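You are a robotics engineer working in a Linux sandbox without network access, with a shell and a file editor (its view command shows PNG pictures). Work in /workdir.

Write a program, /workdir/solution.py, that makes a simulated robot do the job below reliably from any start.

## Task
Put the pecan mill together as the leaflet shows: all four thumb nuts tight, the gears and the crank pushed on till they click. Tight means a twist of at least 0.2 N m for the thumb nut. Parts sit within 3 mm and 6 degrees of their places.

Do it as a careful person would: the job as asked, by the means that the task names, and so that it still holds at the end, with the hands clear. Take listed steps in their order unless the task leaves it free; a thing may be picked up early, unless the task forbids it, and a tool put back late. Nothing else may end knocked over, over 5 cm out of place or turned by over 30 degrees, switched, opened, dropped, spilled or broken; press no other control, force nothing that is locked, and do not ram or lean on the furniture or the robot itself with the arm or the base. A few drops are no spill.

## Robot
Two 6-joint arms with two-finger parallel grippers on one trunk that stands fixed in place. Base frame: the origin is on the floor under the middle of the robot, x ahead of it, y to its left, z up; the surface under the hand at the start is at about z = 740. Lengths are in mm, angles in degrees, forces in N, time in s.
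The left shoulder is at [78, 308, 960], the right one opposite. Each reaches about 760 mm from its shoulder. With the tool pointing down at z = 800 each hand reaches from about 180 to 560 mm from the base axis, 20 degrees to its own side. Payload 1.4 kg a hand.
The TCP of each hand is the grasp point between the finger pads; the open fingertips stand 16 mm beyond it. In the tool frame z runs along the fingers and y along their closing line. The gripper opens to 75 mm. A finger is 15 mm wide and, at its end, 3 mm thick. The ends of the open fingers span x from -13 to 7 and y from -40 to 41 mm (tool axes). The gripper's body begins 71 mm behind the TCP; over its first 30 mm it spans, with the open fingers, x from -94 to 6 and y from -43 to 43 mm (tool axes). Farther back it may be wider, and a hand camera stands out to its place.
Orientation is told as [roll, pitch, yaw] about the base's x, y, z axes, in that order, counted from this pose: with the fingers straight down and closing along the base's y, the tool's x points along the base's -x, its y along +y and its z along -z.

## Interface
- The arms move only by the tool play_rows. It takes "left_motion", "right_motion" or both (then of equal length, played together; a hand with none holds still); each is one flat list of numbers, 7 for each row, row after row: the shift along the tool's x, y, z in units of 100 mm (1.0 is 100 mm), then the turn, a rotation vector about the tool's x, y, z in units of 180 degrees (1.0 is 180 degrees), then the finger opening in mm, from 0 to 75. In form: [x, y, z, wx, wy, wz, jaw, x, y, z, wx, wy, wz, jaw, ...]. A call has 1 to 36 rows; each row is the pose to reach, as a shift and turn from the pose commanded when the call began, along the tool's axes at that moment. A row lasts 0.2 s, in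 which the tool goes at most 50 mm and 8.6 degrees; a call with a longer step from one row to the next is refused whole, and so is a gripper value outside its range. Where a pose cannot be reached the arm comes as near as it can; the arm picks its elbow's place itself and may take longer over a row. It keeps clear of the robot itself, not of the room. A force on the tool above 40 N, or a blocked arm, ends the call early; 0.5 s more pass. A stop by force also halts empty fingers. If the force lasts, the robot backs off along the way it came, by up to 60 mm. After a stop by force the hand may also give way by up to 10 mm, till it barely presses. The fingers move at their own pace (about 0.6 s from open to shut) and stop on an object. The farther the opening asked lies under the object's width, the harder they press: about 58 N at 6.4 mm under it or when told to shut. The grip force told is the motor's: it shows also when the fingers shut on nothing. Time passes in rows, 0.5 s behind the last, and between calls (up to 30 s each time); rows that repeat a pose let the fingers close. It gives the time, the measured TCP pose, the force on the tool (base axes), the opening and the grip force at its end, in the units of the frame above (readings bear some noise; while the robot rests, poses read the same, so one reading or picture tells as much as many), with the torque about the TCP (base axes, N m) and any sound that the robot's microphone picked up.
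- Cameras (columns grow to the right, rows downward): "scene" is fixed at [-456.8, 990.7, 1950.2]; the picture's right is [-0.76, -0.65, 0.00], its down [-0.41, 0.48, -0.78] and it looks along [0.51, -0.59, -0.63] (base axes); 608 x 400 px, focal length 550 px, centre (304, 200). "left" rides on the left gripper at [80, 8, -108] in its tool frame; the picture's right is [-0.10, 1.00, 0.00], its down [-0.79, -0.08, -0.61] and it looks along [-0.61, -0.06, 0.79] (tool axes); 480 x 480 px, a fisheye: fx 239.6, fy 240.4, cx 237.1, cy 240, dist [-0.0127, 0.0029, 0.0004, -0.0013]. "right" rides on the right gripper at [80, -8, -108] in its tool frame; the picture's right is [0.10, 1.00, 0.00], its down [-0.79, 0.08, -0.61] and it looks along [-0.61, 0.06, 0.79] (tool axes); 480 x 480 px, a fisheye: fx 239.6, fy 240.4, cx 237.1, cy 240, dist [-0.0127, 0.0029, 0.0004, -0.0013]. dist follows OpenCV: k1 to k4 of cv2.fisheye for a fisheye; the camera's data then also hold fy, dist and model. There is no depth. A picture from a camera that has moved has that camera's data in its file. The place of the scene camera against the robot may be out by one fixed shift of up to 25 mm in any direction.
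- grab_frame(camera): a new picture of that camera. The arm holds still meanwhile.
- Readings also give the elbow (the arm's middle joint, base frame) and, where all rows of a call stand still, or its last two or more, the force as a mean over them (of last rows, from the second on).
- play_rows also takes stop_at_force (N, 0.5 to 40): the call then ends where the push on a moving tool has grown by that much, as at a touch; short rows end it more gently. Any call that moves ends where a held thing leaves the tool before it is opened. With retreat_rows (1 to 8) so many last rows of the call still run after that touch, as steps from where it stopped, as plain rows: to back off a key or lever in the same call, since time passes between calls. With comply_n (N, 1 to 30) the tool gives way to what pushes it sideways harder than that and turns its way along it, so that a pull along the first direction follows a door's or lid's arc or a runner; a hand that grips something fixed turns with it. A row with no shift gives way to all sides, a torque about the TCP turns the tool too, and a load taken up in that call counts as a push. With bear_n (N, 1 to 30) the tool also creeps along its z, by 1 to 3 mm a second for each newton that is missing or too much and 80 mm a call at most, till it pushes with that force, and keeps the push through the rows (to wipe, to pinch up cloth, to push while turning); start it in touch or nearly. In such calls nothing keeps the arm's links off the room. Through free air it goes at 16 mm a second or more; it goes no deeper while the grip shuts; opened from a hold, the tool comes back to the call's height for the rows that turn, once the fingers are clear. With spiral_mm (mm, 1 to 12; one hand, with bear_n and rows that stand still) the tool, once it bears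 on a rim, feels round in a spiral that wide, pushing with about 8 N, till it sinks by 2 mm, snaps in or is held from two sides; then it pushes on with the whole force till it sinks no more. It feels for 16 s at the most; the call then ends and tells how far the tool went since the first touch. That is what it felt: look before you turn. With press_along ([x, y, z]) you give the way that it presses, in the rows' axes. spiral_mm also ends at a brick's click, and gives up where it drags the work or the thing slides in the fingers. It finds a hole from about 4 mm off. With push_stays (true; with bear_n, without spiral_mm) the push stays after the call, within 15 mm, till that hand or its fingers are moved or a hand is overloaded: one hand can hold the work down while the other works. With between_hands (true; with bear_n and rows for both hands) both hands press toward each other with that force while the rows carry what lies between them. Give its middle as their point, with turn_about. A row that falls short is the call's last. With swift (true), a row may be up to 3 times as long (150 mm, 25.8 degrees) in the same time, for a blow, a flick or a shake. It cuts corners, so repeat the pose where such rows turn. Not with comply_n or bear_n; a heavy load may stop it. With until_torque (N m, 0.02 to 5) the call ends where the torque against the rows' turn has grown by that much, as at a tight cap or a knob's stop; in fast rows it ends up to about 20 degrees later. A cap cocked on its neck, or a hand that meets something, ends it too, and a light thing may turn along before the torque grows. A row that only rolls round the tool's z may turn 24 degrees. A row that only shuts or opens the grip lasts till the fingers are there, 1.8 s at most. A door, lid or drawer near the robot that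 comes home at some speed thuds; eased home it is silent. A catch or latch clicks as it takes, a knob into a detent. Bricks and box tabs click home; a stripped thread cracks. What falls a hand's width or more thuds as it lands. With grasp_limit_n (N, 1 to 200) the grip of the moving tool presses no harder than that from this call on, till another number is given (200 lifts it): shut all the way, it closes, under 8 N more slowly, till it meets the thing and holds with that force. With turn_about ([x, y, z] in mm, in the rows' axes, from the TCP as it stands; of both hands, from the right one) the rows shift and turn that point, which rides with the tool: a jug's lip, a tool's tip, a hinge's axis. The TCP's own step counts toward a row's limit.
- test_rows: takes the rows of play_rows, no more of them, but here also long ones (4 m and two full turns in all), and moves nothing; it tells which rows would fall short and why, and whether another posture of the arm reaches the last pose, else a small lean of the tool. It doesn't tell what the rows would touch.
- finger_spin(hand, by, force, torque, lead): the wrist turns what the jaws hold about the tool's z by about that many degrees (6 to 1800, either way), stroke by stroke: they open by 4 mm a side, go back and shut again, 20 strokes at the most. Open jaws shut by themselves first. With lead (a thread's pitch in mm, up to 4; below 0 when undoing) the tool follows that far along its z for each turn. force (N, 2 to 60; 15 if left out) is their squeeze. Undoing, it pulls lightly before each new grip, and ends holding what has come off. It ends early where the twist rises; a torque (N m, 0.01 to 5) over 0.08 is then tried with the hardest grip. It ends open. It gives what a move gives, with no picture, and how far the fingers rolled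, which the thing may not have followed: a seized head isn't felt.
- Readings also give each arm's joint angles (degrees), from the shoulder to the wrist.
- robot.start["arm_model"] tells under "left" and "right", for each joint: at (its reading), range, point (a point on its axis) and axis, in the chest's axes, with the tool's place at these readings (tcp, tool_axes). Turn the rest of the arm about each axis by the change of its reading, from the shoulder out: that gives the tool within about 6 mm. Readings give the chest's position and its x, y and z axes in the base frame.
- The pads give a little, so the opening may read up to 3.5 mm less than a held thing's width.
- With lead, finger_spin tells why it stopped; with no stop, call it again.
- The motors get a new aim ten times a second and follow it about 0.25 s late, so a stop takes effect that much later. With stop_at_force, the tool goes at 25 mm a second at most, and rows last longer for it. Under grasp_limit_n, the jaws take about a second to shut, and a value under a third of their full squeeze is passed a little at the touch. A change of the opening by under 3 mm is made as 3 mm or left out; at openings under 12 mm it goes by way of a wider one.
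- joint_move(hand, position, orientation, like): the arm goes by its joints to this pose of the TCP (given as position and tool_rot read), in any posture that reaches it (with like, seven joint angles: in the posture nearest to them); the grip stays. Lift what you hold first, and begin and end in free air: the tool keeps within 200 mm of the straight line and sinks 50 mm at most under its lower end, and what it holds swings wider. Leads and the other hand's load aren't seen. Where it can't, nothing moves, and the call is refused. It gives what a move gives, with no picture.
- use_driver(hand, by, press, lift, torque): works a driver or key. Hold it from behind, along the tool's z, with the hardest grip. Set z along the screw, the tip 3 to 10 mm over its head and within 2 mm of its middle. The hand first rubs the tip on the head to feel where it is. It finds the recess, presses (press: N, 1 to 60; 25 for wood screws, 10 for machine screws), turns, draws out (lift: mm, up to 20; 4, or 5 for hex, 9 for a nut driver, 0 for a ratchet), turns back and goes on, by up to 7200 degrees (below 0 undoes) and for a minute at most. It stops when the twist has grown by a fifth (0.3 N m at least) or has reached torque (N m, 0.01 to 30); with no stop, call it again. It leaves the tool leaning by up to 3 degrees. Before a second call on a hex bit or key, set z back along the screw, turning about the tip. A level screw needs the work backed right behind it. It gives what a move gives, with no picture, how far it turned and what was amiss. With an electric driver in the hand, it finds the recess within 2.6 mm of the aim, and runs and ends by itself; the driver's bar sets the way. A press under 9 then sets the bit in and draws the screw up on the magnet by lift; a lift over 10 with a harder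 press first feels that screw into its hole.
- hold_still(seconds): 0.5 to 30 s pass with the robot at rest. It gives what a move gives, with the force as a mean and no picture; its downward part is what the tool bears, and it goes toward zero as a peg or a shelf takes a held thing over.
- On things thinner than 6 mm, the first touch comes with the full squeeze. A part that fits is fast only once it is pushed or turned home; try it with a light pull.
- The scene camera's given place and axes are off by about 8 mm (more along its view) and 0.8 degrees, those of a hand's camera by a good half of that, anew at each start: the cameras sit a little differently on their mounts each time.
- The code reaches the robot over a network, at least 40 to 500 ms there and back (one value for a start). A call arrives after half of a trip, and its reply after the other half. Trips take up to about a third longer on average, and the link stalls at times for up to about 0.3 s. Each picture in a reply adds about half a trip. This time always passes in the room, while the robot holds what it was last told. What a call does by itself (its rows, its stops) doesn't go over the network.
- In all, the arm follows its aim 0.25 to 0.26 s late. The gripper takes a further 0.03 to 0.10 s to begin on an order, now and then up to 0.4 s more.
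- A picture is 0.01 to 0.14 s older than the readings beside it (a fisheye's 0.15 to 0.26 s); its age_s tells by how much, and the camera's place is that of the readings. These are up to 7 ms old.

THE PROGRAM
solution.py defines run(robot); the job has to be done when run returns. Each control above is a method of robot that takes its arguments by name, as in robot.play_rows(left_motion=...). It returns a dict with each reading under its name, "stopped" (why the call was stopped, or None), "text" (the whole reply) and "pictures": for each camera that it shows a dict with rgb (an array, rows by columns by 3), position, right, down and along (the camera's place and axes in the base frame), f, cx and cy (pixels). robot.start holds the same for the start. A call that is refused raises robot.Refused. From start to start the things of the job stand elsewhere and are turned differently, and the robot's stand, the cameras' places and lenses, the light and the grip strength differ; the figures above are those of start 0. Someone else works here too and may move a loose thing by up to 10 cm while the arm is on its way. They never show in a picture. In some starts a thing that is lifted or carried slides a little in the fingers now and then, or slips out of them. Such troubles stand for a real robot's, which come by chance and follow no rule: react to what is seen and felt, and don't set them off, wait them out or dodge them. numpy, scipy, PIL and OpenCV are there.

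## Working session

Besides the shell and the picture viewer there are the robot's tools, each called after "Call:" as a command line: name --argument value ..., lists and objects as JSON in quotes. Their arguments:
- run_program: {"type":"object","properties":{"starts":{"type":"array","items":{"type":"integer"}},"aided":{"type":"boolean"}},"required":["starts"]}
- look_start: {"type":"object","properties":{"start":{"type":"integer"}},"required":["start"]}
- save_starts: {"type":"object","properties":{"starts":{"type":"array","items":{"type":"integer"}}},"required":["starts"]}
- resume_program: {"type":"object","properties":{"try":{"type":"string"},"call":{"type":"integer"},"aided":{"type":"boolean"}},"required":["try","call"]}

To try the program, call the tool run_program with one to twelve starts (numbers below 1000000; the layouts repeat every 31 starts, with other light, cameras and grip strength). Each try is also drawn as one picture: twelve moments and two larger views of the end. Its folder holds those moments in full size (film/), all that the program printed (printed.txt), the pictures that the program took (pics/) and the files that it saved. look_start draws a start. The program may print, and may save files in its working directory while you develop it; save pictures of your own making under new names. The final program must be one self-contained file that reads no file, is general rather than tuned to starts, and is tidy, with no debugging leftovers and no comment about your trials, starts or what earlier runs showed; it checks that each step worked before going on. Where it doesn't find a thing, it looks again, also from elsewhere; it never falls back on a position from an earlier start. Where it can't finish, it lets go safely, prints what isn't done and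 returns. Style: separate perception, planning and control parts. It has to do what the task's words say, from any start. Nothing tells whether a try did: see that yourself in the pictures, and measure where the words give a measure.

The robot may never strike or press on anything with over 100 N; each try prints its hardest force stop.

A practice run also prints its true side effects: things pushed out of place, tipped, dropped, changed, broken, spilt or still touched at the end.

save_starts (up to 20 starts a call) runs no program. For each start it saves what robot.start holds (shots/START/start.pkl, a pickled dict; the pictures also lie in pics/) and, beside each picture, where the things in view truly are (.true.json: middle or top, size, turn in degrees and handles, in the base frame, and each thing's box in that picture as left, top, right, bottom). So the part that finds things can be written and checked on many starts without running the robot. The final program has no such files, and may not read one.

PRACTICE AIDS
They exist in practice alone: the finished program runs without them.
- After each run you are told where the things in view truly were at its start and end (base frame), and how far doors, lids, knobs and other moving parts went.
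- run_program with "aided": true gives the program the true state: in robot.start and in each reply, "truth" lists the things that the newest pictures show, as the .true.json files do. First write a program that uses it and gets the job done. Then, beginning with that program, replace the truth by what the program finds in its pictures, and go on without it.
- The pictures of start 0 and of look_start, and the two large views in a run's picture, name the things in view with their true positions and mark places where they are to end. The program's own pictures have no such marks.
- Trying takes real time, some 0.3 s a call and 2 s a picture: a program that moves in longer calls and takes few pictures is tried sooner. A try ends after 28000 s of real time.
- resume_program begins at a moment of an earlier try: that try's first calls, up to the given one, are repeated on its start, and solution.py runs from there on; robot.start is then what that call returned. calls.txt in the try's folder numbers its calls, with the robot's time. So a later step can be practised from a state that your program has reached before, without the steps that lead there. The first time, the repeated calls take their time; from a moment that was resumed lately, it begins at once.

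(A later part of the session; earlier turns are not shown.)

```bash
cd /workdir; grep -h -E "STOP" runs/038_*/log.txt | grep reach | cut -c1-600; ls runs/038_start109 | head -30; head -c 1500 runs/038_start109/calls.txt; tail -n 30 runs/038_start109/calls.txt | cut -c1-250
```

```text
  140   STOP right at [12.8 -59.0 148.9 44.4 69.8 -25.3] rows [40.1 -30.7 136.0 42.9 92.7 -96.9] [10.0 -61.4 150.2 45.5 67.2 -19.7] [right hand out of reach, approached as far as the arm can: row 18 (row 18: the arm would meet the robot's body; short by 3.0 mm and 4.0 degrees)]
 2446   STOP right at [55.6 31.7 118.3 -31.2 125.4 14.5] rows [52.7 30.8 114.9 -42.1 128.1 14.4] [52.2 30.6 114.4 -44.1 128.6 14.4] [right hand out of reach, approached as far as the arm can: row 1 (row 1: the arm would meet the other arm; short by 5.0 mm and 1.0 degrees)]
  115   STOP left at [44.2 -56.9 150.1 28.2 109.2 15.9] rows [-9.1 -43.0 143.8 35.6 58.8 -34.5] [41.5 -53.6 151.4 35.8 106.0 13.9] [left hand out of reach, approached as far as the arm can: row 28 (row 28: the arm would meet the robot's body; short by 22.0 mm and 6.0 degrees)]
  532   STOP right at [34.2 20.1 124.1 4.4 74.5 -23.9] rows [31.7 18.6 125.6 6.4 79.9 -24.5] [34.7 20.5 123.8 3.7 74.0 -23.5] [right hand out of reach, approached as far as the arm can: row 6 (row 6: the arm would meet the other arm; short by 3.0 mm and 1.0 degrees)]
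  111   STOP left at [25.4 -66.0 148.2 52.8 78.8 -30.1] rows [47.1 -38.0 139.2 47.5 96.3 -90.9] [19.9 -74.2 151.3 54.9 74.4 -12.7] [left hand out of reach, approached as far as the arm can: row 15 (row 15: the arm would meet the robot's body; short by 3.0 mm and 4.0 degrees)]
  537   STOP left at [22.1 32.3 85.4 54.1 71.3 -58.7] rows [22.2 32.8 86.0 53.5 71.9 -58.3] [22.2 33.1 86.7 52.6 71.9 -58.3] [left hand out of reach, approached as far as the arm can: row 2 (row 2: the arm would meet the other arm; short by 3.0 mm and 0.0 degrees)]
  568   STOP left at [22.3 32.2 85.1 54.5 71.5 -58.4] rows [22.3 32.9 85.5 54.1 71.2 -59.3] [22.3 33.2 86.4 52.9 71.2 -59.3] [left hand out of reach, approached as far as the arm can: row 2 (row 2: the arm would meet the other arm; short by 4.0 mm and 1.0 degrees)]
  605   STOP left at [22.2 34.4 87.8 50.1 71.3 -58.9] rows [22.4 34.6 88.2 49.6 71.2 -58.4] [22.4 34.7 88.4 49.3 71.2 -58.4] [left hand out of reach, approached as far as the arm can: row 1 (row 1: the arm would meet the other arm; short by 3.0 mm and 0.0 degrees)]
calls.txt
film
film.png
log.txt
n0192_000.jpg
n0194_001.jpg
n0200_002.jpg
n0235_003.jpg
n0314_004.jpg
n0329_005.jpg
n0370_006.jpg
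n0379_007.jpg
n0381_008.jpg
n0400_009.jpg
n0405_010.jpg
n0426_011.jpg
n0426_012.jpg
n0450_013.jpg
n0450_014.jpg
n0460_015.jpg
n0460_016.jpg
n0478_017.jpg
n0481_018.jpg
n0493_019.jpg
n0501_020.jpg
n0501_021.jpg
n0501_022.jpg
n0501_023.jpg
n0501_024.jpg
n0501_025.jpg
1 2.2 s play_rows
2 2.4 s grab_frame
3 5.8 s play_rows
4 6.0 s grab_frame
5 8.5 s play_rows
6 8.7 s grab_frame
7 14.7 s play_rows
8 14.9 s grab_frame
9 22.9 s play_rows
10 24.2 s play_rows
11 24.4 s grab_frame
12 28.6 s play_rows
13 28.7 s grab_frame
14 35.6 s play_rows
15 35.7 s grab_frame
16 39.8 s play_rows
17 39.9 s grab_frame
18 44.3 s play_rows
19 46.6 s play_rows
20 46.8 s grab_frame
21 52.8 s play_rows
22 53.0 s grab_frame
23 61.0 s play_rows
24 62.3 s play_rows
25 62.7 s grab_frame
26 66.8 s play_rows
27 67.0 s grab_frame
28 73.9 s play_rows
29 74.1 s grab_frame
30 78.1 s play_rows
31 78.3 s grab_frame
32 83.3 s play_rows
33 89.2 s play_rows
34 89.5 s grab_frame
35 97.5 s play_rows
36 100.0 s play_rows
37 100.2 s grab_frame
38 105.9 s play_rows
39 106.1 s grab_frame
40 113.5 s play_rows
41 113.7 s grab_frame
42 120.1 s play_rows
43 127.1 s play_rows
44 127.3 s grab_frame
45 133.1 s play_rows
46 133.3 s grab_frame
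47 141.5 s play_rows
48 143.6 s play_rows
49 143.7 s grab_frame
50 151.5 s play_rows
51 151.7 s grab_frame
52 183.9 s play_rows
53 191.5 s play_rows
54 191.7 s grab_frame
55 194.0 s play_rows
56 194.2 s grab_frame
57 196.3 s play_rows
58 197.6 s play_rows
59 200.0 s play_rows
60 200.2 s grab_frame
61 209.5 s play_rows
62 216.6 s play_rows
63 216.8 s grab_frame
64 219.8 s play_rows
65 221.5 s play_rows
66 223.4 s play_rows
67 224.7 s play_rows
68 227.6 s play_rows
69 235.0 s play_rows
70 235.2 s grab_frame
71 239.7 s play_rows
72 241.0 s play_rows
73 242.9 s 895 2458.7 s play_rows
896 2460.5 s play_rows
897 2460.6 s grab_frame
898 2463.1 s play_rows
899 2465.2 s play_rows
900 2467.3 s play_rows
901 2469.4 s play_rows
902 2469.6 s grab_frame
903 2472.3 s play_rows
904 2472.5 s grab_frame
905 2475.7 s play_rows
906 2476.8 s play_rows
907 2478.7 s play_rows
908 2484.9 s play_rows
909 2485.0 s grab_frame
910 2489.5 s play_rows
911 2490.8 s play_rows
912 2492.7 s play_rows
913 2494.6 s play_rows
914 2496.5 s play_rows
915 2498.5 s play_rows
916 2500.4 s play_rows
917 2502.4 s play_rows
918 2504.2 s play_rows
919 2505.3 s play_rows
920 2507.2 s play_rows
921 2510.3 s play_rows
922 2512.1 s play_rows
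923 2514.1 s play_rows
924 2520.3 s play_rows
```

```bash
cd /workdir; sed -n '/STEP 19/,$p' runs/038_start109/log.txt | cut -c1-260 | head -60; sed -n '/STEP 19/,$p' runs/038_start118/log.txt | cut -c1-260 | head -120
```

```text
 2375 STEP 19 putting the black gear in calls 859 cpu 69
 2375 take black gear [411.0 -113.0 740.0] -1 cost 1.9 jaw 34 z [0.2 -0.3 -0.9]
 2384   see black gear 1.11 [1.2 0.3 2.4 0.1 -0.1 -1.9]
 2386   see black gear 1.15 [0.8 -0.2 2.1 0.3 0.2 0.4]
 2390   shut [-0.9 -1.3 0.8 0.1 -0.3 -0.0] w 18.1
 2392   held 0.51  [-1.4 0.2 -0.8 0.0 2.0 -0.1] w 18.1
 2392 insert black gear right z [0.9 0.3 -0.4]
 2408   held 0.48  [-1.6 0.4 -0.3 0.3 2.3 0.5] w 18.1
 2408   mill right 0.69 [-1.3 0.8 3.4 0.4 0.4 -0.2]
 2413   held 0.49  [-1.2 0.4 -1.5 1.0 2.6 0.4] w 18.1
 2413   mill right 0.68 [0.2 1.0 3.2 0.4 0.3 -0.4]
 2415   mouth [-20.3 -90.0 115.1] [TRUE [[-20.4 -87.7 117.0] 178 88 [831.0 883.0]]]
 2417   in 14.0 13.7 [0.1 0.1 0.0]
 2419   in 5.7 6.9 [-1.7 0.2 -0.0]
 2420   in -1.1 0.4 [-2.1 0.4 -0.0]
 2422   in -3 -0.7 [-2.4 -0.1 -0.0]
 2430   mill left 0.63 [0.8 -0.5 0.7 0.5 0.2 -0.5]
 2440   press 8 True [-1.0 -1.1 0.5] [-9.4 -4.1 0.2] [-4.6 0.5 -5.0] 
 2441   press 12 True [0.2 -1.2 1.0] [-12.6 -5.0 -0.2] [-4.6 0.5 -5.0] 
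 2445   press 16 True [1.1 -1.4 1.4] [-15.1 -5.3 0.2] [-5.8 -0.1 -5.9] 
 2446   STOP right at [55.6 31.7 118.3 -31.2 125.4 14.5] rows [52.7 30.8 114.9 -42.1 128.1 14.4] [52.2 30.6 114.4 -44.1 128.6 14.4] [right hand out of reach, approached as far as the arm can: row 1 (row 1: the arm would meet the other arm; short by 5.0 mm and 
 2459 TROUBLE the right arm stopped: out of reach @put_in>press_home>lean>play
 2459 insert black gear right z [0.9 0.3 -0.4]
 2460   held 0.4  [-0.6 -0.2 -0.9 -0.3 0.3 -0.6] w 18.5
 2460   mill right 0.72 [-2.2 0.3 6.0 0.7 0.7 -0.2]
 2469   held 0.42  [0.3 -0.5 -1.5 -1.0 -3.0 -1.0] w 18.5
 2469   mill right 0.72 [-1.3 -3.7 5.5 0.6 0.6 1.3]
 2472   mouth [-15.3 -73.3 115.0] [TRUE [[-19.6 -66.1 116.0] 179 89 [831.0 882.0]]]
 2476   in -2.7 -3.5 [-0.2 -2.2 -0.0]
 2477   in -3 -3.5 [0.2 -2.0 0.0]
 2485   mill left 0.6 [-2.2 -4.6 0.6 -0.1 0.2 -0.2]
 2495   press 8 True [-1.2 -0.8 -1.0] [-29.3 -11.6 -0.1] [-4.7 0.7 -5.6] 
 2496   press 12 True [-0.3 -0.1 -0.1] [-29.6 -12.4 0.5] [-4.1 0.8 -5.3] 
 2500   press 16 True [0.2 -0.4 -0.2] [-33.9 -12.5 0.0] [-5.3 0.4 -5.6] 
 2502   press 20 True [1.0 -0.1 0.8] [-34.8 -11.4 -0.8] [-5.1 0.4 -5.5] 
 2505   STOP right at [57.4 35.5 123.9 -50.3 128.2 7.5] rows [53.0 33.7 120.0 -61.1 128.4 8.1] [52.5 33.5 119.5 -62.6 128.7 8.1] [stops so far: 1, the hardest at 40 N stopped in row 2 (right hand): the force on the tool passed its limit at 40 N (the readings a
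 2510   STOP left at [23.3 12.1 113.6 7.8 60.1 -38.8] rows [26.3 17.7 114.9 31.3 53.7 -36.8] [23.6 13.7 110.1 12.9 59.5 -40.1] [stops so far: 2, the hardest at 40 N stopped in row 10 (left hand): the arm was blocked; the commanded pose is now the measured one]
 2510 TROUBLE the left arm stopped: stopped in row 10 (left hand): the arm was blocked; the commanded pose is now the measured one @put_in>press_home>release_mill>relax>lean>play
 2514 insert black gear right z [0.9 0.4 -0.3]
 2520 TROUBLE the right hand finds no way @put_in>insert>go
 2520 insert black gear right z [0.9 0.4 -0.3]
 2520 TROUBLE the right hand finds no way @put_in>insert>go
 2520 insert black gear right z [0.9 0.4 -0.3]
 2520 TROUBLE the right hand finds no way @put_in>insert>go
 2520 insert black gear right z [0.9 0.4 -0.3]
 2520 TROUBLE the right hand finds no way @put_in>insert>go
 2520 lay black gear [400.0 -60.0 740.0]
 2520 TROUBLE the right hand finds no way @clear_away>set_aside>lay_down>go
 2520 lay black gear [400.0 -60.0 740.0]
 2520 TROUBLE the right hand finds no way @clear_away>set_aside>lay_down>go
 2520 lay black gear [400.0 -60.0 740.0]
 2520 TROUBLE the right hand finds no way @clear_away>set_aside>lay_down>go
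 2520 lay black gear [400.0 -60.0 740.0]
 2520 TROUBLE the right hand finds no way @clear_away>set_aside>lay_down>go
 2520 lay black gear [400.0 -60.0 740.0]
 2520 TROUBLE the right hand finds no way @clear_away>set_aside>lay_down>go
 2520 lay black gear [400.0 -60.0 740.0]
 2520 TROUBLE the right hand finds no way @clear_away>set_aside>lay_down>go
 2520 END cpu 178 MB 292
 2510 STEP 19 putting the black gear in calls 922 cpu 104
 2510 take black gear [643.0 -109.0 740.0] -1 cost 3.3 jaw 34 z [0.5 0.1 -0.9]
 2518   see black gear 1.2 [0.7 1.9 1.3 0.2 -0.3 -0.1]
 2520   see black gear 1.2 [0.2 -1.6 0.5 -0.0 -0.3 -0.8]
 2524   shut [-0.6 0.6 -1.3 -0.0 -0.1 0.3] w 18.9
 2526   held 0.51  [1.4 -0.0 -0.5 0.1 0.4 -0.1] w 18.9
 2526 lay black gear [568.0 -108.0 740.0]
 2536   held 0.48  [1.9 -0.1 -1.3 0.4 0.6 -0.0] w 18.6
 2541   down [0.7 0.3 1.3 -0.1 -0.2 0.0]
 2546 take black gear [568.0 -108.0 740.0] -1 cost 2.8 jaw 34 z [0.0 0.5 -0.9]
 2558   see black gear 1.1 [0.3 -3.4 3.1 0.1 -0.2 -0.8]
 2560   see black gear 1.06 [0.5 2.8 2.4 0.0 0.1 -1.4]
 2563   shut [1.9 0.0 -0.1 0.1 -0.1 -0.2] w 19.2
 2565   held 0.52  [0.2 -0.2 0.1 0.0 1.0 -0.1] w 19.2
 2565 insert black gear right z [0.8 0.3 -0.5]
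 2592   held 0.49  [0.9 0.2 0.3 0.8 -0.6 1.0] w 19.2
 2592   mill right 0.58 [-0.5 0.3 3.1 0.1 0.5 0.5]
 2600   held 0.53  [0.8 0.0 0.3 0.6 -0.4 0.5] w 19.1
 2600   mill right 0.6 [1.1 0.4 2.7 0.4 0.6 0.8]
 2602   mouth [-20.2 -91.0 114.6] [TRUE [[-18.8 -89.0 114.0] 1 91 [829.0 878.0]]]
 2604   in 15.0 14.7 [0.5 -0.2 0.0]
 2606   in 6.7 12.3 [-3.9 0.3 -0.0]
 2611   probe 0 10.0 [3.6 1.6 -2.3]
 2619   probe 3 12.2 [-2.5 -2.3 -0.1]
 2627   probe -3 10.4 [3.6 1.2 -2.0]
 2635   probe 6 11.8 [-2.3 -7.3 -0.5]
 2643   probe 0 9.0 [3.5 1.3 -3.3]
 2645   in 1.0 1.9 [0.6 0.9 0.0]
 2646   in -3 -1.4 [0.9 1.1 0.0]
 2653   mill left 0.57 [3.0 -2.5 2.4 0.3 -0.1 -1.0]
 2663   press 8 True [-1.0 -1.6 1.0] [-5.9 -4.4 -2.2] [-3.2 1.4 -4.1] 
 2664   press 12 True [0.1 -1.3 1.7] [-8.4 -6.5 -1.8] [-3.1 1.4 -4.0] 
 2668   press 16 True [1.4 -1.0 2.1] [-10.4 -7.0 -1.6] [-4.1 0.9 -4.4] 
 2670   press 20 True [2.6 -0.4 3.2] [-14.9 -9.2 -2.0] [-4.1 1.0 -4.4] heard: snap
 2688   mill right 0.6 [-1.2 -0.4 3.6 0.2 0.7 0.6]
 2688   confirm black gear 0.94 [-0.3 -1.0 0.8 -2.9 -2.2 0.5] [TRUE [[-18.9 -62.4 114.0] 0 90 [832.0 877.0]]]
 2688 STEP 20 putting the brass gear in calls 992 cpu 112
 2688 take brass gear [498.0 -145.0 740.0] -1 cost 2.6 jaw 34 z [-0.1 0.5 -0.9]
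 2703   see brass gear 0.92 [1.0 0.7 1.8 -0.0 -0.3 -2.0]
 2705   see brass gear 1.07 [0.7 1.1 3.3 0.1 0.2 0.4]
 2708   shut [2.5 1.2 -0.4 -0.3 0.2 -0.1] w 18.8
 2710   held 0.38  [0.7 0.2 -0.2 0.6 -0.5 0.9] w 18.8
 2710 insert brass gear right z [0.9 0.2 -0.4]
 2738   held 0.4  [1.1 0.3 -1.3 0.9 1.1 0.9] w 18.7
 2738   mill right 0.64 [0.2 3.3 3.8 0.2 0.4 2.9]
 2746   held 0.4  [1.2 0.2 -0.7 0.4 -0.6 0.6] w 18.7
 2746   mill right 0.51 [-0.4 0.7 3.3 -0.0 0.6 -0.1]
 2749   mouth [20.8 -109.0 113.4] [TRUE [[24.4 -100.1 114.0] 1 90 [827.0 881.0]]]
 2750   in 33.0 32.7 [1.8 0.6 0.0]
 2752   in 24.7 24.1 [1.0 0.1 0.0]
 2754   in 16.1 18.2 [0.1 0.7 0.0]
 2755   in 10.2 12.9 [-0.2 1.2 -0.0]
 2756   in 4.9 11.6 [-0.8 0.9 -0.0]
 2762   probe 0 10.2 [2.7 1.6 -1.4]
 2770   probe 3 7.5 [3.0 -0.6 -4.1]
 2771   in -0.5 4.4 [1.8 2.3 0.0]
 2779   probe 0 4.6 [2.8 2.1 0.2]
 2787   probe 3 4.3 [3.1 1.6 -0.1]
 2795   probe -3 4.6 [3.6 2.7 0.2]
 2804   probe 6 4.1 [2.9 1.3 -0.3]
 2812   probe 0 4.4 [3.4 2.2 -0.0]
 2819   probe -6 4.5 [5.7 3.1 0.1]
 2821   out 12.1
 2822   out 20.3
 2824   out 27.9
 2826   out 35.2
 2827   out 41.9
 2829   held 0.43  [1.5 0.2 -0.4 0.1 -1.9 0.4] w 18.7
 2829   mill right 0.58 [-1.5 -2.2 3.2 -0.5 0.6 -2.7]
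 2834   aside -0.14 0.59 1.06 [25.8 -2.1 -4.9 1.3 18.2 0.4]
 2845   held 0.3 SLID [-2.7 -0.6 -15.2 1.5 -1.9 4.9] w 18.7
 2845 TROUBLE the brass gear has slid in the fingers @put_in>insert>take_aim
 2847 lay brass gear [484.0 -156.0 740.0]
 2859   held 0.4 SLID [15.3 -0.1 -17.7 -0.6 -11.4 -0.4] w 18.7
 2859 TROUBLE the brass gear has slid in the fingers @put_in>fetch>regrasp>lay_down
 2861 lay brass gear [484.0 -156.0 740.0]
 2862   held 0.41  [-0.2 -0.0 -0.4 -0.2 0.2 0.1] w 18.7
 2867   down [2.0 -2.3 -6.4 -0.3 -0.9 -0.1]
 2872 take brass gear [484.0 -156.0 740.0] -1 cost 2.5 jaw 34 z [-0.1 0.5 -0.9]
 2879   see brass gear 0.95 [-5.2 -2.9 1.8 -0.0 -0.2 2.9]
 2881   see brass gear 1.07 [-0.9 -0.2 3.7 -0.1 0.2 -1.8]
 2884   shut [0.4 0.4 1.1 -0.2 0.3 0.2] w 20.0
 2886   held 0.37  [0.9 0.1 0.1 0.3 -0.1 -0.0] w 20.0
 2886 insert brass gear right z [0.9 0.2 -0.4]
 2913   held 0.41  [0.6 0.0 0.2 0.2 0.5 -0.0] w 19.8
 2913   mill right 0.62 [0.2 2.1 4.1 0.2 0.4 2.7]
 2919   held 0.42  [0.3 0.2 1.0 0.8 -1.4 0.5] w 19.8
 2919   mill right 0.5 [1.2 0.9 3.7 0.1 0.5 -0.8]
 2922   mouth [20.0 -110.1 110.9] [TRUE [[22.5 -101.2 112.0] 2 90 [824.0 879.0]]]
 2923   in 34.1 34.6 [-0.4 0.7 0.0]
 2924   in 26.6 27.7 [-0.7 0.8 -0.0]
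 2926   in 19.7 23.6 [-1.3 1.1 -0.0]
 2927   in 15.6 22.8 [-2.8 0.6 -0.0]
 2933   probe 0 21.6 [1.3 1.9 -1.3]
 2940   probe 3 18.8 [3.1 0.0 -4.0]
 2942   in 10.8 9.6 [3.3 1.9 0.0]
 2944   in 1.6 5.4 [2.3 2.1 0.0]
 2945   in -2.6 5.0 [2.1 2.1 0.0]
 2953   probe 0 4.9 [3.8 1.4 -0.0]
 2961   probe 3 5.1 [3.9 1.3 0.1]
 2969   probe -3 5.3 [3.7 2.2 0.3]
 2977   probe 6 4.6 [3.2 0.7 -0.3]
 2985   probe 0 5.2 [3.6 1.7 0.3]
 2993   probe -6 5.1 [5.5 3.8 0.1]
 2994   out 13.2
 2996   out 21.6
 2998   out 29.8
 2999   out 38.7
 3001   held 0.42  [0.4 -0.6 -1.1 -1.1 -1.3 -1.5] w 18.7
 3001   mill right 0.56 [-1.4 1.3 4.5 0.4 0.6 -0.3]
 3007   aside -0.13 0.61 1.0 [8.1 -1.2 -15.7 -2.7 14.7 -2.0]
 3013   held 0.26 SLID [5.2 -1.2 8.1 5.5 -13.9 3.0] w 18.7
 3013 TROUBLE the brass gear has slid in the fingers @put_in>insert>take_aim
 3015 insert brass gear right z [0.5 0.8 -0.4]
 3038   held 0.34  [0.1 0.4 0.2 0.9 0.0 0.0] w 18.7
 3038   mill right 0.58 [1.7 -1.1 5.3 0.9 0.4 -3.0]
 3049   aside 0.63 0.59 1.06 [-9.3 -0.1 -0.1 -4.4 -1.0 -2.4]
 3058   held 0.43  [-1.0 0.8 -0.7 -0.9 1.0 0.3] w 18.7
 3058   mill right 0.62 [0.5 0.6 5.3 0.9 0.4 0.0]
 3060   mouth [20.2 -107.2 114.5] [TRUE [[20.5 -116.7 113.0] 4 92 [827.0 878.0]]]
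```

```bash
cd /workdir; ls dev; grep -l test_rows dev/* 2>/dev/null; ls runs | awk -F_ '{print $1}' | uniq -c | tail -45 | tr '\n' ' '; grep -rh "would" runs/00*/printed.txt | head -8 | cut -c1-500
```

```text
aside.py
base.py
cam.py
d1.py
dat.py
e1.py
e10.py
e11.py
e12.py
e13.py
e14.py
e15.py
e2.py
e3.py
e4.py
e5.py
e6.py
e7.py
e8.py
e9.py
ed.py
f1.py
f2.pkl
f2.py
held1.py
held2.py
held3.py
held4.py
heldlib.py
heldref0.pkl
heldref1.pkl
heldset.pkl
heldset.py
heldtrue.pkl
hf4.6.pkl
hf5.0.pkl
hf5.3.pkl
hf5.6.pkl
hf6.0.pkl
hf6.4.pkl
inv.py
inv2.py
k1.py
k2.pkl
k2.py
k3.py
lib.py
m1.pkl
m1.py
m2.pkl
m2.py
m3.py
names.py
off.py
p1.py
p2.pkl
p2.py
p3.py
p4.py
pa.py
pb.py
pc.py
pd.py
pick.py
probe.py
q.py
showp.py
side.py
st.py
t1.py
t2.py
t3.py
t4.py
t5.py
t6.py
t7.py
t8.py
w.py
x.py
y.py
z.py
dev/probe.py
      1 002       1 004       1 005       1 006       1 007       2 008       1 009       1 010       1 011       1 012       2 013       1 014       1 015       1 016       1 017       1 018       1 019       1 020       1 021       1 022       1 023       1 024       1 025       2 026      12 027      12 028       7 029       1 030       1 031       1 032       4 033      12 034       2 035       1 036      10 037      12 038 0.20975065231323242 right hand would fall short: row 2 (row 2: joint 4 at its end (1 is at the shoulder); short by 433.0 mm and 0.0 degrees; no clear posture reaches the last pose from here) ['stopped', 'text', 'right hand would fall short', 'truth', 'pictures']
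```

```bash
cd /workdir; sed -n '/STEP 15/,$p' runs/038_start110/log.txt | cut -c1-200 | head -40; echo; sed -n '/STEP 13/,$p' runs/038_start114/log.txt | grep -v stroke | cut -c1-200 | head -50; echo;  sed -n '/STEP 11/,/STEP 13/p' runs/038_start116/log.txt | grep -v stroke | cut -c1-200 | head -70
```

```text
 1391 STEP 15 putting the thumb nut in calls 570 cpu 58
 1391 take thumb nut [315.0 -307.0 740.0] 1 cost 3.6 jaw 40 z [0.1 -0.8 -0.6]
 1398   see thumb nut 1.07 [-2.8 -2.7 2.0 0.1 -0.2 -0.0]
 1400   see thumb nut 1.01 [0.2 0.7 -0.2 0.4 0.2 0.0]
 1404   shut [-1.5 2.7 0.2 -0.2 -0.0 -0.1] w 25.5
 1406   held 0.69 SLID [2.1 0.3 -4.2 0.2 -5.3 -0.8] w 25.5
 1406 insert thumb nut left z [0.2 -0.8 -0.6]
 1416   held 0.59 SLID [-10.4 1.3 18.6 -1.8 0.8 -0.6] w 25.5
 1416 TROUBLE the thumb nut has slid in the fingers @put_in>insert>take_aim
 1416 insert thumb nut left z [0.0 -0.8 -0.6]
 1420   held 0.69  [-0.9 -0.4 1.3 0.5 0.2 -1.8] w 25.5
 1420   mill left 0.66 [1.9 0.7 0.9 0.2 -0.1 0.4]
 1428   aside 0.52 0.75 0.86 [7.3 -0.5 -16.9 -0.5 5.2 0.6]
 1435   held 0.66 SLID [-10.1 2.2 17.5 -1.6 -5.6 -0.9] w 25.5
 1435 TROUBLE the thumb nut has slid in the fingers @put_in>insert>take_aim
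 1437 insert thumb nut left z [0.1 -0.8 -0.6]
 1451   held 0.65  [0.3 -0.0 -0.4 0.6 0.2 -0.9] w 25.5
 1451   mill left 0.65 [-0.2 -1.1 2.1 0.1 0.2 0.7]
 1458   aside 0.56 0.79 1.07 [15.4 0.0 -12.3 0.5 -15.1 -0.5]
 1464   held 0.59 SLID [-9.4 -2.0 10.0 0.3 15.0 2.6] w 25.5
 1464 TROUBLE the thumb nut has slid in the fingers @put_in>insert>take_aim
 1467 insert thumb nut left z [0.1 -0.8 -0.6]
 1480   held 0.74  [-0.3 -0.1 0.5 0.4 0.2 -0.8] w 25.3
 1480   mill left 0.67 [1.5 -1.3 2.5 0.2 -0.1 0.9]
 1488   aside 0.56 0.79 0.62 [-15.0 0.8 -7.3 1.1 1.0 -1.2]
 1490   aside 0.56 0.68 0.3 [5.3 -0.3 -24.4 0.0 11.7 -0.1]
 1498   aside 0.56 0.68 0.99 [2.3 -0.9 -10.5 1.2 6.1 -2.3]
 1506   held 0.67 SLID [-2.7 -0.6 9.6 -0.5 -6.0 1.0] w 25.3
 1506 TROUBLE the thumb nut has slid in the fingers @put_in>insert>take_aim
 1508 insert thumb nut left z [0.0 -0.8 -0.6]
 1518   held 0.76  [0.3 -0.1 -0.4 -0.4 -0.1 0.3] w 25.3
 1518   mill left 0.67 [1.2 -1.0 1.2 0.2 -0.1 0.7]
 1525   aside 0.46 0.61 0.12 [-0.0 -0.0 -0.0 0.0 14.0 0.0]
 1531   aside 0.46 0.66 0.74 [-1.3 -0.0 -9.5 0.1 11.3 -0.2]
 1534   aside 0.46 0.73 0.87 [2.8 3.2 -10.9 1.6 8.5 -0.6]
 1539   held 0.5 SLID [3.3 0.3 -0.4 -3.8 -9.7 4.1] w 25.3
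 1539 TROUBLE the thumb nut has slid in the fingers @put_in>insert>take_aim
 1541 insert thumb nut left z [0.1 -0.8 -0.6]
 1552   held 0.7  [0.2 0.1 2.9 1.3 1.2 -2.3] w 25.3
 1552   mill left 0.67 [1.1 0.4 2.0 0.0 0.1 0.4]

 1061 STEP 13 putting the thumb nut in calls 434 cpu 52
 1061 take thumb nut [567.0 -265.0 740.0] -1 cost 3.1 jaw 40 z [0.7 -0.2 -0.6]
 1072   see thumb nut 1.05 [5.2 0.8 0.5 0.1 -0.0 0.0]
 1074   see thumb nut 0.65 [-3.5 -4.9 15.9 -0.1 0.1 -0.0]
 1074 TROUBLE the thumb nut is not where it was @put_in>fetch>take>close_in
 1095 search 0 3 [[thumb nut [570.0 -265.0 740.0] 1.06]] doubtful []
 1095 take thumb nut [570.0 -265.0 740.0] -1 cost 3.1 jaw 40 z [0.7 -0.2 -0.6]
 1102   see thumb nut 1.06 [1.4 1.0 0.2 -0.0 0.0 0.0]
 1104   see thumb nut 0.88 [-3.2 -1.6 0.9 -0.3 -1.1 -0.0]
 1107   shut [1.0 -0.1 0.0 -0.3 0.1 -0.1] w 25.8
 1109   held 0.84  [2.6 0.3 -4.1 0.0 -5.0 -0.7] w 25.8
 1109 insert thumb nut right z [-0.0 0.8 -0.6]
 1116   held 0.9  [3.2 0.5 -4.8 -1.1 -4.9 0.1] w 25.8
 1116   mill right 0.72 [-3.9 0.5 1.9 0.4 0.3 0.5]
 1125   held 0.91  [2.9 0.6 -4.5 -1.1 -4.9 -0.2] w 25.8
 1125   mill right 0.74 [-3.3 0.4 2.4 0.4 0.3 0.4]
 1127   mouth [75.4 43.1 190.0] [TRUE [[70.4 44.5 191.0] 69 4 [921.0 941.0]]]
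 1129   in 9.6 6.5 [-0.8 0.9 0.0]
 1131   in -1.5 4.1 [0.1 -0.7 0.0]
 1137   probe 0 3.6 [-2.0 -0.4 -0.5]
 1142   mill right 0.74 [-0.8 -0.7 2.9 0.4 0.2 0.3]
 1142   confirm thumb nut 0.74 [5.9 -4.4 2.8 3.1 8.2 0.0] [TRUE [[69.2 45.2 172.0] 80 45 [896.0 927.0]]]
 1142 STEP 14 tightening the thumb nut calls 471 cpu 55
 1151 screw left 12 tilt 0
 1157   mill left 0.62 [-3.8 -0.9 2.2 -0.3 0.4 -0.4]
 1165   mill left 0.63 [-2.7 0.0 2.5 -0.3 0.3 -0.2]
 1419   hard 0 8.1 0.1 w 5.1 [TRUE [[-73.9 44.6 163.0] 32 0 [895.0 912.0]]]
 1426   mill left 0.61 [-3.1 1.9 2.6 -0.3 0.4 -0.1]
 1426   confirm thumb nut 0.19 [0.7 10.7 5.8 -2.9 -1.1 0.0] [TRUE [[-73.9 44.6 163.0] 32 0 [895.0 912.0]]]
 1461   mill left 0.58 [-1.2 -0.6 1.0 -0.4 0.2 -0.0]
 1461   confirm thumb nut 0.79 [-3.7 -11.8 14.0 -1.4 10.4 0.0] [TRUE [[-73.9 44.6 163.0] 32 0 [895.0 912.0]]]
 1461 TROUBLE the thumb nut does not come tight @screw_down
 1464 screw left 12 tilt 0
 1473   mill left 0.64 [-3.9 -0.4 2.6 -0.3 0.4 -0.4]
 1477   mill left 0.66 [-2.7 0.8 2.6 -0.3 0.3 -0.2]
 1572   hard 0 8.1 0.04 w 5.1 [TRUE [[-73.9 44.6 163.0] 32 0 [895.0 912.0]]]
 1579   mill left 0.65 [-3.3 2.2 2.7 -0.2 0.4 -0.1]
 1579   confirm thumb nut 0.31 [-12.2 8.3 -8.7 0.7 -1.2 0.0] [TRUE [[-73.9 44.6 163.0] 32 0 [895.0 912.0]]]
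 1614   mill left 0.58 [-1.4 -0.2 0.7 -0.3 0.2 0.0]
 1614   confirm thumb nut 0.65 [-3.8 -11.2 14.1 -1.5 10.3 0.0] [TRUE [[-73.9 44.6 163.0] 32 0 [895.0 912.0]]]
 1614 TROUBLE the thumb nut does not come tight @screw_down
 1617 screw left 12 tilt 0
 1627   mill left 0.63 [-3.9 -0.2 2.5 -0.3 0.4 -0.3]
 1635   mill left 0.63 [-2.3 2.2 2.6 -0.2 0.3 -0.1]
 1731   hard 0 8.1 0.14 w 5.1 [TRUE [[-73.9 44.6 163.0] 32 0 [895.0 912.0]]]
 1737   mill left 0.65 [-3.4 2.3 2.6 -0.2 0.5 -0.0]
 1737   confirm thumb nut 0.19 [2.3 11.7 4.6 3.7 -0.8 0.0] [TRUE [[-73.9 44.6 163.0] 32 0 [895.0 912.0]]]
 1770   mill left 0.57 [-0.7 0.4 0.7 -0.4 0.2 0.2]
 1770   confirm thumb nut 0.67 [-3.6 -10.9 14.3 -1.7 9.3 0.0] [TRUE [[-73.9 44.6 163.0] 32 0 [895.0 912.0]]]
 1770 TROUBLE the thumb nut does not come tight @screw_down

  932 STEP 11 putting the thumb nut in calls 405 cpu 50
  932 take thumb nut [341.0 -195.0 740.0] 1 cost 2.5 jaw 40 z [0.2 -0.6 -0.8]
  952   see thumb nut 1.15 [-3.6 0.9 5.4 -0.7 -0.3 -0.1]
  955   see thumb nut 1.2 [-1.7 -0.8 -0.1 -0.0 0.2 -0.0]
  959   shut [1.6 -0.4 -0.6 -0.0 0.4 -0.1] w 25.2
  961   held 0.94  [-0.0 0.1 -1.2 -0.6 0.0 0.4] w 25.2
  961 insert thumb nut left z [0.3 -0.5 -0.8]
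  972   held 0.89  [0.4 -0.0 -1.7 -0.3 -0.5 0.3] w 25.2
  972   mill left 0.67 [1.2 -1.1 -0.2 -0.3 -0.0 -0.4]
  975   held 0.89  [0.4 -0.0 -1.7 -0.3 -0.3 0.3] w 25.2
  975   mill left 0.64 [0.6 -1.3 -0.5 -0.3 0.0 -0.4]
  977   mouth [-74.3 44.5 189.2] [TRUE [[-72.2 46.0 188.0] -165 0 [919.0 937.0]]]
  980   in 8.8 11.1 [0.2 0.2 0.0]
  981   in 3.1 6.4 [0.2 0.2 0.0]
  983   in -1.6 6.0 [0.3 0.9 0.0]
  989   probe 0 -0.6 [-2.5 1.5 -6.6]
  990   in -3 -1.5 [-1.1 -0.1 -0.0]
  997   mill left 0.69 [-2.1 -0.5 -0.2 -0.3 0.1 -0.4]
  997   confirm thumb nut 1.1 [-2.6 -0.3 -0.5 -0.8 -0.7 -0.0] [TRUE [[-74.2 45.5 169.0] -162 0 [901.0 918.0]]]
  997 STEP 12 tightening the thumb nut calls 432 cpu 53
  997 screw left 9 tilt 40
 1000   mill left 0.64 [1.3 -1.3 -0.5 -0.3 -0.1 -0.4]
 1002   mill left 0.64 [1.2 -1.6 -0.4 -0.3 -0.0 -0.5]
 1291   hard 0 8.0 0.08 w 5.2 [TRUE [[18.0 130.4 8.0] 57 0 [740.0 757.0]]]
 1299   mill left 0.64 [-1.3 0.4 0.4 -0.3 0.0 0.1]
 1299   confirm thumb nut 0.48 [-12.7 9.6 -6.7 1.1 -1.6 0.0] [TRUE [[18.0 130.4 8.0] 57 0 [740.0 757.0]]]
 1319   mill left 0.75 [-3.3 0.2 -1.5 -0.4 0.1 -0.1]
 1319   confirm thumb nut 0.49 [11.5 -21.4 17.2 3.4 1.1 -0.0] [TRUE [[18.0 130.4 8.0] 57 0 [740.0 757.0]]]
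 1319   mill left 0.62 [-1.2 1.0 -0.3 -0.3 0.1 -0.8]
 1319   confirm thumb nut 0.51 [4.1 -2.4 -16.8 -4.3 7.0 -0.2] [TRUE [[18.0 130.4 8.0] 57 0 [740.0 757.0]]]
 1319   mill left 0.62 [-0.9 -1.6 3.1 -0.8 0.3 -0.5]
 1319   confirm thumb nut 0.0 [-0.0 0.0 0.0 0.0 0.0 0.0] [TRUE [[18.0 130.4 8.0] 57 0 [740.0 757.0]]]
 1319 TROUBLE the thumb nut is not where it was @screw_down>confirm
 1346 search 0 3 [] doubtful []
 1382 search 1 9 [] doubtful []
 1467 search 2 24 [] doubtful []
 1498 search 3 27 [] doubtful []
 1498 take thumb nut [239.0 -284.0 740.0] -1 cost 1.6 jaw 40 z [-0.0 0.0 -1.0]
 1511   see thumb nut 1.17 [4.9 1.0 2.8 0.2 0.0 0.0]
 1514   see thumb nut 1.11 [1.3 0.6 -0.3 -0.1 0.3 -0.0]
 1518   shut [0.8 1.0 1.4 -0.5 0.4 -0.2] w 25.8
 1520   held 0.77  [2.9 0.0 -1.4 0.7 -0.5 0.0] w 25.8
 1520 lay thumb nut [316.0 -156.0 740.0]
 1523   held 0.8  [2.5 -0.3 -1.3 -0.7 0.8 0.0] w 25.8
 1528   down [1.5 -0.6 1.2 0.0 -0.5 0.2]
 1535 take thumb nut [316.0 -156.0 740.0] 1 cost 2.4 jaw 40 z [0.2 -0.7 -0.6]
 1555   see thumb nut 1.09 [-7.9 5.7 3.9 0.0 0.5 -0.1]
 1557   see thumb nut 1.0 [2.3 1.2 1.1 -0.0 0.2 -0.0]
 1561   shut [0.6 -0.3 -2.4 -0.2 0.1 -0.0] w 24.4
 1563   held 0.83  [-3.0 0.5 3.4 -2.0 7.1 1.3] w 24.4
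 1563 insert thumb nut left z [0.4 -0.6 -0.7]
 1574   held 0.74  [-2.4 0.1 2.0 0.3 5.0 -0.5] w 24.4
 1574   mill left 0.66 [1.3 -1.2 -0.6 -0.4 0.1 -0.3]
 1584   held 0.73  [-1.3 0.5 -0.3 -1.7 0.2 0.8] w 24.4
 1584   mill left 0.65 [-1.3 -0.4 -0.5 -0.3 0.1 0.0]
 1587   mouth [-75.4 42.2 186.2] [TRUE [[-73.9 44.6 185.0] -113 1 [917.0 934.0]]]
 1589   in 5.8 4.9 [-1.3 -0.6 0.0]
 1591   in -3 4.0 [-0.6 0.1 0.0]
 1597   probe 0 -1.9 [-1.8 0.5 -5.9]
 1599   in -3 -2.5 [-0.5 -2.1 -0.0]
 1605   mill left 0.71 [-1.5 0.2 -0.3 -0.3 0.0 -0.2]
 1605   confirm thumb nut 1.08 [-2.1 0.2 -1.3 0.7 0.1 -0.0] [TRUE [[-73.0 44.8 169.0] -111 0 [901.0 918.0]]]
 1605 screw left 9 tilt 40
 1610   mill left 0.64 [1.0 -1.6 -0.3 -0.4 0.1 -0.3]
 1614   mill left 0.64 [0.6 -1.4 -0.2 -0.3 0.1 -0.2]
 1847   hard 0 6.4 0.51 w 24.4 [TRUE [[-73.9 44.6 163.0] -137 0 [895.0 912.0]]]
 1854   mill left 0.63 [-1.5 -0.1 0.3 -0.4 0.1 0.0]
 1854   confirm thumb nut 1.03 [-2.4 -2.4 0.6 -0.1 0.2 -0.0] [TRUE [[-73.9 44.6 163.0] -137 0 [895.0 912.0]]]
 1854 STEP 13 putting the thumb nut in calls 669 cpu 69
```

```bash
cd /workdir; cat dev/pick.py; ls runs/038_start110 | grep -E "n14[0-6]" | tr '\n' ' '; sed -n '/STEP 12/,/TROUBLE/p' runs/038_start116/log.txt | grep stroke | head -12; sed -n '/STEP 14/,/TROUBLE/p' runs/038_start114/log.txt | grep stroke | head -5;  python3 dev/pick.py v/a.jpg 4 240,300,720,780 1 038_start110:1400 038_start110:1406 038_start110:1416 038_start110:1435 038_start110:1464 038_start110:1428:1 038_start110:1458:1 038_start110:1498:1
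```

```text
import sys,glob,re,cv2,numpy as np
# pick.py out cols crop(x0,y0,x1,y1|-) scale run:time[:k] ...
out,cols,crop,sc=sys.argv[1],int(sys.argv[2]),sys.argv[3],float(sys.argv[4]); ims=[]
for a in sys.argv[5:]:
    r,t,*k=a.split(':'); fs=sorted(glob.glob(f'/workdir/runs/{r}/n*.jpg')); d=[abs(int(re.search(r'n(\d+)_',f.split('/')[-1]).group(1))-int(t)) for f in fs]
    c=[f for f,x in zip(fs,d) if x==min(d)]; im=cv2.imread(c[int(k[0]) if k else -1]); head=im[:34,:480].copy()
    if crop!='-': x0,y0,x1,y1=map(int,crop.split(',')); im=im[y0:y1,x0:x1].copy(); w=min(480,im.shape[1]); im[:34,:w]=head[:,:w]
    ims.append(cv2.resize(im,None,fx=sc,fy=sc,interpolation=cv2.INTER_AREA))
while len(ims)%cols: ims.append(ims[0]*0)
cv2.imwrite(out,np.vstack([np.hstack(ims[i:i+cols]) for i in range(0,len(ims),cols)]),[1,85])
n1400_115.jpg n1406_116.jpg n1416_117.jpg n1420_118.jpg n1428_119.jpg n1428_120.jpg n1428_121.jpg n1428_122.jpg n1428_123.jpg n1428_124.jpg n1435_125.jpg n1451_126.jpg n1458_127.jpg n1458_128.jpg n1458_129.jpg n1458_130.jpg n1458_131.jpg n1458_132.jpg n1464_133.jpg  1014   stroke 0.2 0.09 w 25.8
 1020   stroke 0.3 0.04 w 23.8
 1026   stroke 0.5 0.0 w 23.8
 1032   stroke 0.7 0.02 w 23.8
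 1037   stroke 0.8 0.02 w 23.8
 1043   stroke 1.0 0.06 w 23.8
 1048   stroke 1.2 0.03 w 23.8
 1054   stroke 1.3 0.05 w 23.8
 1060   stroke 1.5 0.06 w 23.8
 1065   stroke 1.7 0.04 w 23.8
 1071   stroke 1.8 0.01 w 23.8
 1077   stroke 2.0 0.0 w 23.8
 1178   stroke 0.2 0.01 w 23.8
 1185   stroke 0.5 0.01 w 23.8
 1192   stroke 0.7 -0.01 w 23.8
 1198   stroke 0.9 -0.0 w 23.8
 1205   stroke 1.1 0.02 w 23.8
```

View /workdir/v/a.jpg

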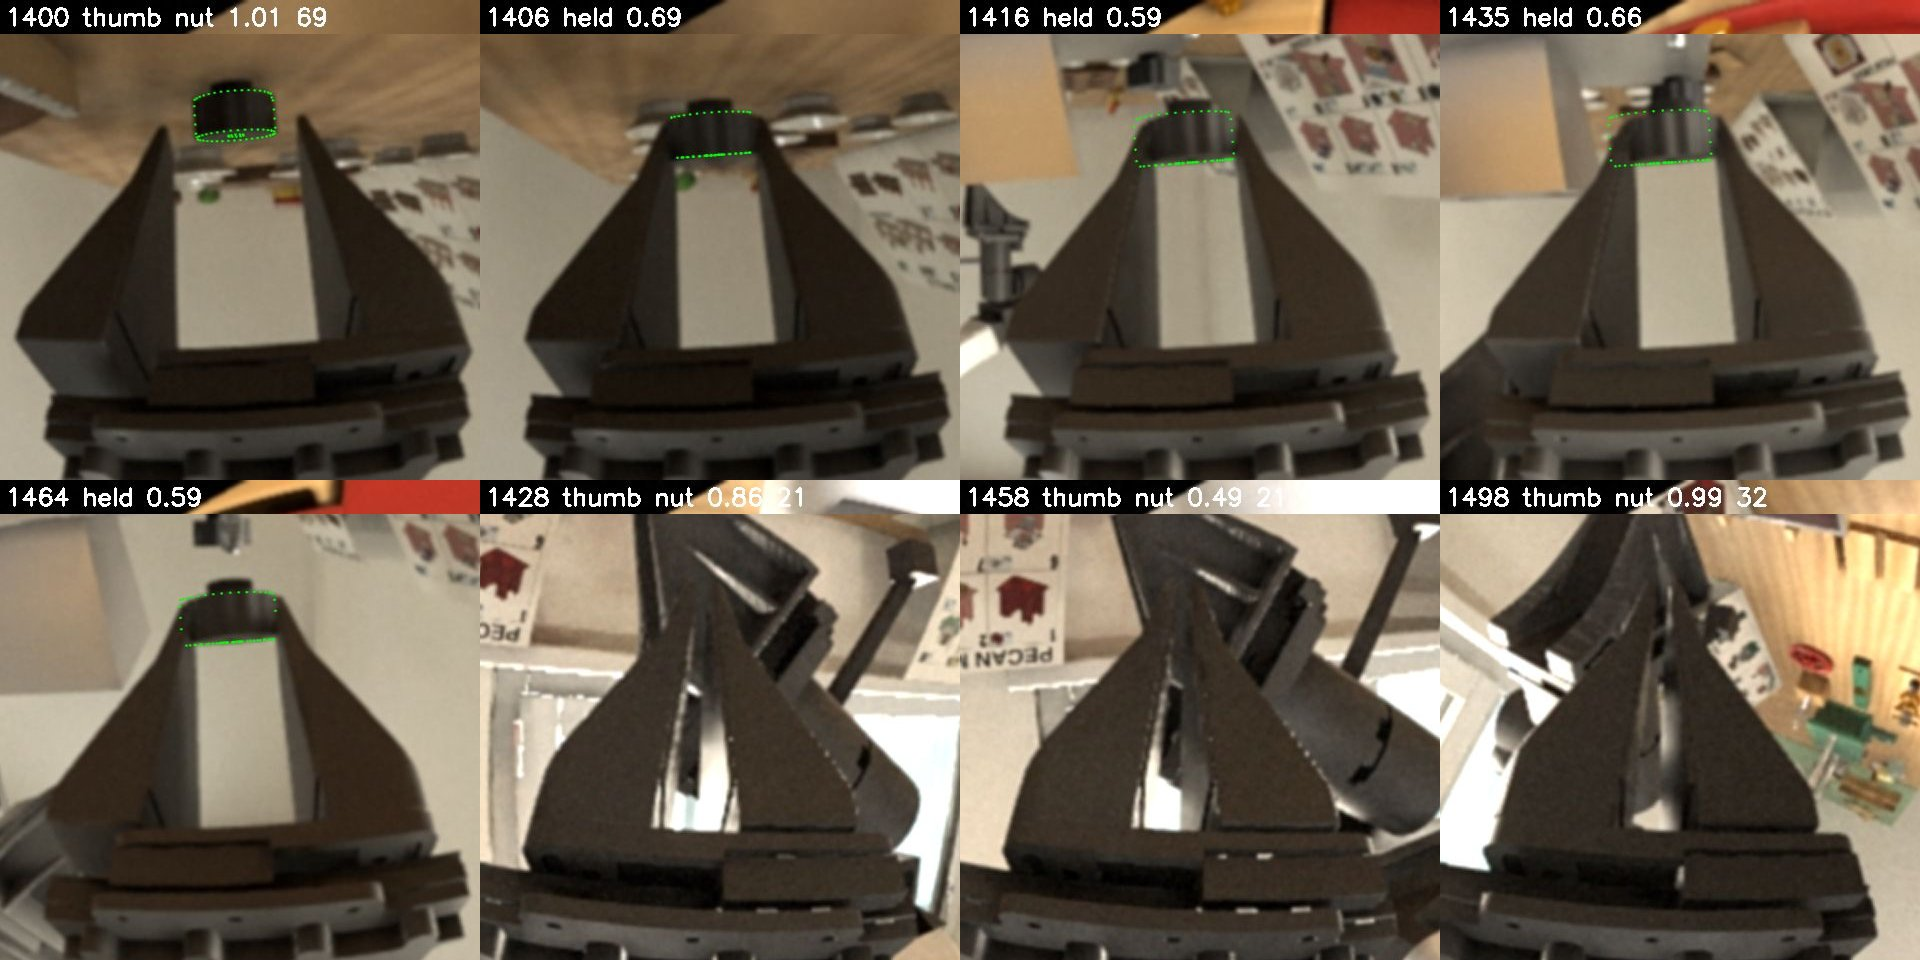

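```bash
cd /workdir; for s in 111:7 112:4 113:2 117:1; do echo "== $s"; sed -n "/STEP ${s#*:} /,\$p" runs/038_start${s%:*}/log.txt | cut -c1-170 | uniq -f1 | head -32; done; grep -h stroke runs/038_start118/log.txt | awk '{print $NF}' | sort | uniq -c | tr '\n' ';';  grep -h stroke runs/038_start115/log.txt | awk '{print $NF}' | sort | uniq -c | tr '\n' ';'
```

```text
== 111:7
  669 STEP 7 putting the silver roller in calls 263 cpu 45
  669 take silver roller [540.0 347.0 765.0] 1 cost 1.6 jaw 75.0 z [0.0 0.1 -1.0]
  675   see silver roller 1.17 [0.4 15.5 -11.9 -0.0 0.1 1.5]
  675 TROUBLE the silver roller lies a little elsewhere @put_in>fetch>take>close_in
  678 take silver roller [556.0 344.0 753.0] 1 cost 2.2 jaw 75.0 z [0.0 0.2 -1.0]
  679   see silver roller 1.31 [4.9 -14.7 -8.4 0.1 -0.0 -1.6]
  679 TROUBLE the silver roller lies a little elsewhere @put_in>fetch>take>close_in
  682 TROUBLE no hand can bring the silver roller to its place @put_in>fetch
  701 END cpu 53 MB 277
== 112:4
  462 STEP 4 putting the white bearing in calls 220 cpu 42
  462 take white bearing [348.0 117.0 741.0] -1 cost 4.7 jaw 24 z [0.4 -0.3 -0.9]
  485   see white bearing 1.38 [5.5 -1.9 2.7 -0.6 -0.9 1.1]
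  487   see white bearing 1.22 [-2.4 0.6 0.8 0.6 0.2 -0.9]
  490   shut [-1.1 4.8 -4.6 -1.1 0.1 0.1] w 9.1
  493   held 0.62  [-1.3 0.1 0.9 1.3 -1.0 0.1] w 9.1
  493 insert white bearing right z [0.0 0.5 -0.9]
  503   held 0.86  [-2.4 0.7 2.6 1.1 -1.5 -0.3] w 9.1
  503   mill right 0.58 [-3.6 5.6 0.2 0.6 0.4 -0.6]
  509   aside 0.47 0.76 1.08 [2.0 -0.9 -6.2 -2.1 1.5 -0.1]
  509 TROUBLE the right arm is too short @put_in>insert>arrive>glide>follow>straining
  511 lay white bearing [364.0 -84.0 740.0]
  532   STOP right at [34.2 20.1 124.1 4.4 74.5 -23.9] rows [31.7 18.6 125.6 6.4 79.9 -24.5] [34.7 20.5 123.8 3.7 74.0 -23.5] [right hand out of reach, approached as far 
  532 TROUBLE the right arm stopped: out of reach @put_in>fetch>regrasp>lay_down>go>travel>follow>play
  534 lay white bearing [364.0 -84.0 740.0]
  536   held 0.56  [-0.6 0.1 0.1 1.0 1.1 0.6] w 9.1
  541   down [-1.2 0.0 2.3 0.1 0.0 -0.0]
  547 TROUBLE no hand can bring the white bearing to its place @put_in>fetch
  570 END cpu 48 MB 254
== 113:2
  226 STEP 2 putting the catch box in calls 84 cpu 33
  226 take catch box [282.0 190.0 740.0] 1 cost 2.6 jaw 24.4 z [0.1 -0.7 -0.7]
  238   see catch box 0.84 [0.9 -3.3 -1.1 -0.5 0.1 0.2]
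  238 TROUBLE the catch box is not where it was @put_in>fetch>take>close_in
  270 search 0 3 [[catch box [282.0 189.0 740.0] 1.04]] doubtful []
  270 take catch box [282.0 189.0 740.0] 1 cost 2.6 jaw 24.4 z [0.1 -0.7 -0.7]
  279   see catch box 0.89 [2.1 -2.4 -0.9 -0.4 0.1 0.4]
  281   see catch box 0.8 [-0.8 -1.6 0.0 -0.2 -0.2 -0.2]
  285   shut [2.6 -1.3 0.1 0.2 0.1 -0.4] w 3.2
  287   held 0.61  [-0.3 0.1 -2.0 0.1 -1.6 -0.2] w 3.2
  287 lay catch box [580.0 396.0 740.0]
  296   held 0.5  [-0.2 0.2 -1.7 0.2 -1.1 0.2] w 3.2
  301   down [-2.3 1.9 -0.5 0.3 0.7 0.4]
  307 take catch box [580.0 396.0 740.0] 1 cost 2.3 jaw 17.2 z [0.5 0.4 -0.8]
  314   see catch box 1.02 [-0.0 4.1 -2.6 0.1 -0.3 0.6]
  316   see catch box 0.9 [0.1 1.0 1.0 -0.3 -0.3 -0.9]
  320   shut [-0.5 -0.0 -0.6 0.0 0.1 -0.0] w 3.2
  322   held 0.51  [0.5 0.7 0.4 -0.2 0.3 0.1] w 3.2
  322 insert catch box left z [0.3 -0.6 -0.8]
  333   held 0.53 SLID [5.0 0.8 4.5 -0.4 -20.9 -0.3] w 3.2
  333 TROUBLE the catch box has slid in the fingers @put_in>insert>take_aim
  333 TROUBLE the catch box cannot be taken anew @put_in>fetch>regrasp
  333 TROUBLE there is no room for the catch box @clear_away>set_aside
  333 END cpu 45 MB 272
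== 117:1
  165 STEP 1 standing the frame within reach calls 51 cpu 22
  165 shove [480.0 125.0] -90 14 [catch box thumb nut]
  165 take catch box [356.0 187.0 740.0] -1 cost 0.6 jaw 17.2 z [0.5 0.5 -0.6]
  202   see catch box 0.84 [3.1 -0.8 0.2 -0.1 -0.2 0.2]
  202 TROUBLE the catch box is not where it was @stand_mill>move_aside>take>close_in
  240 search 0 3 [[catch box [357.0 185.0 740.0] 1.26]] doubtful []
  240 shove [480.0 125.0] -90 14 [catch box thumb nut]
  240 take catch box [357.0 185.0 740.0] -1 cost 0.8 jaw 17.2 z [0.5 0.4 -0.8]
  268   see catch box 0.93 [2.9 0.6 -1.2 0.5 -0.5 0.4]
  271   see catch box 0.93 [-2.3 -0.4 0.4 -0.0 0.5 -0.7]
  276   shut [1.4 -1.1 -0.7 0.2 0.2 0.0] w 3.4
  278   held 0.25 SLID [-8.7 -0.0 -1.7 3.5 -27.5 1.5] w 2.8
  278 TROUBLE there is no room for the catch box @stand_mill>move_aside>set_aside
  278 TROUBLE there is no room for the catch box @stand_mill>set_aside
  278 TROUBLE there is no room for the catch box @clear_away>set_aside
  278 END cpu 43 MB 252
      1 22.3;      1 23.3;      4 24.4;      5 24.5;      7 24.6;     14 24.7;      3 24.8;      1 24.9;      2 25.0;      7 25.1;      6 25.2;      6 25.3;      8 25.4;      8 25.5;      5 25.6;     16 25.7;      9 25.8;     29 25.9;      5 26.0;      4 24.5;     29 24.8;      8 25.1;     10 25.4;     12 25.7;     41 26.0;      4 26.4;
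```

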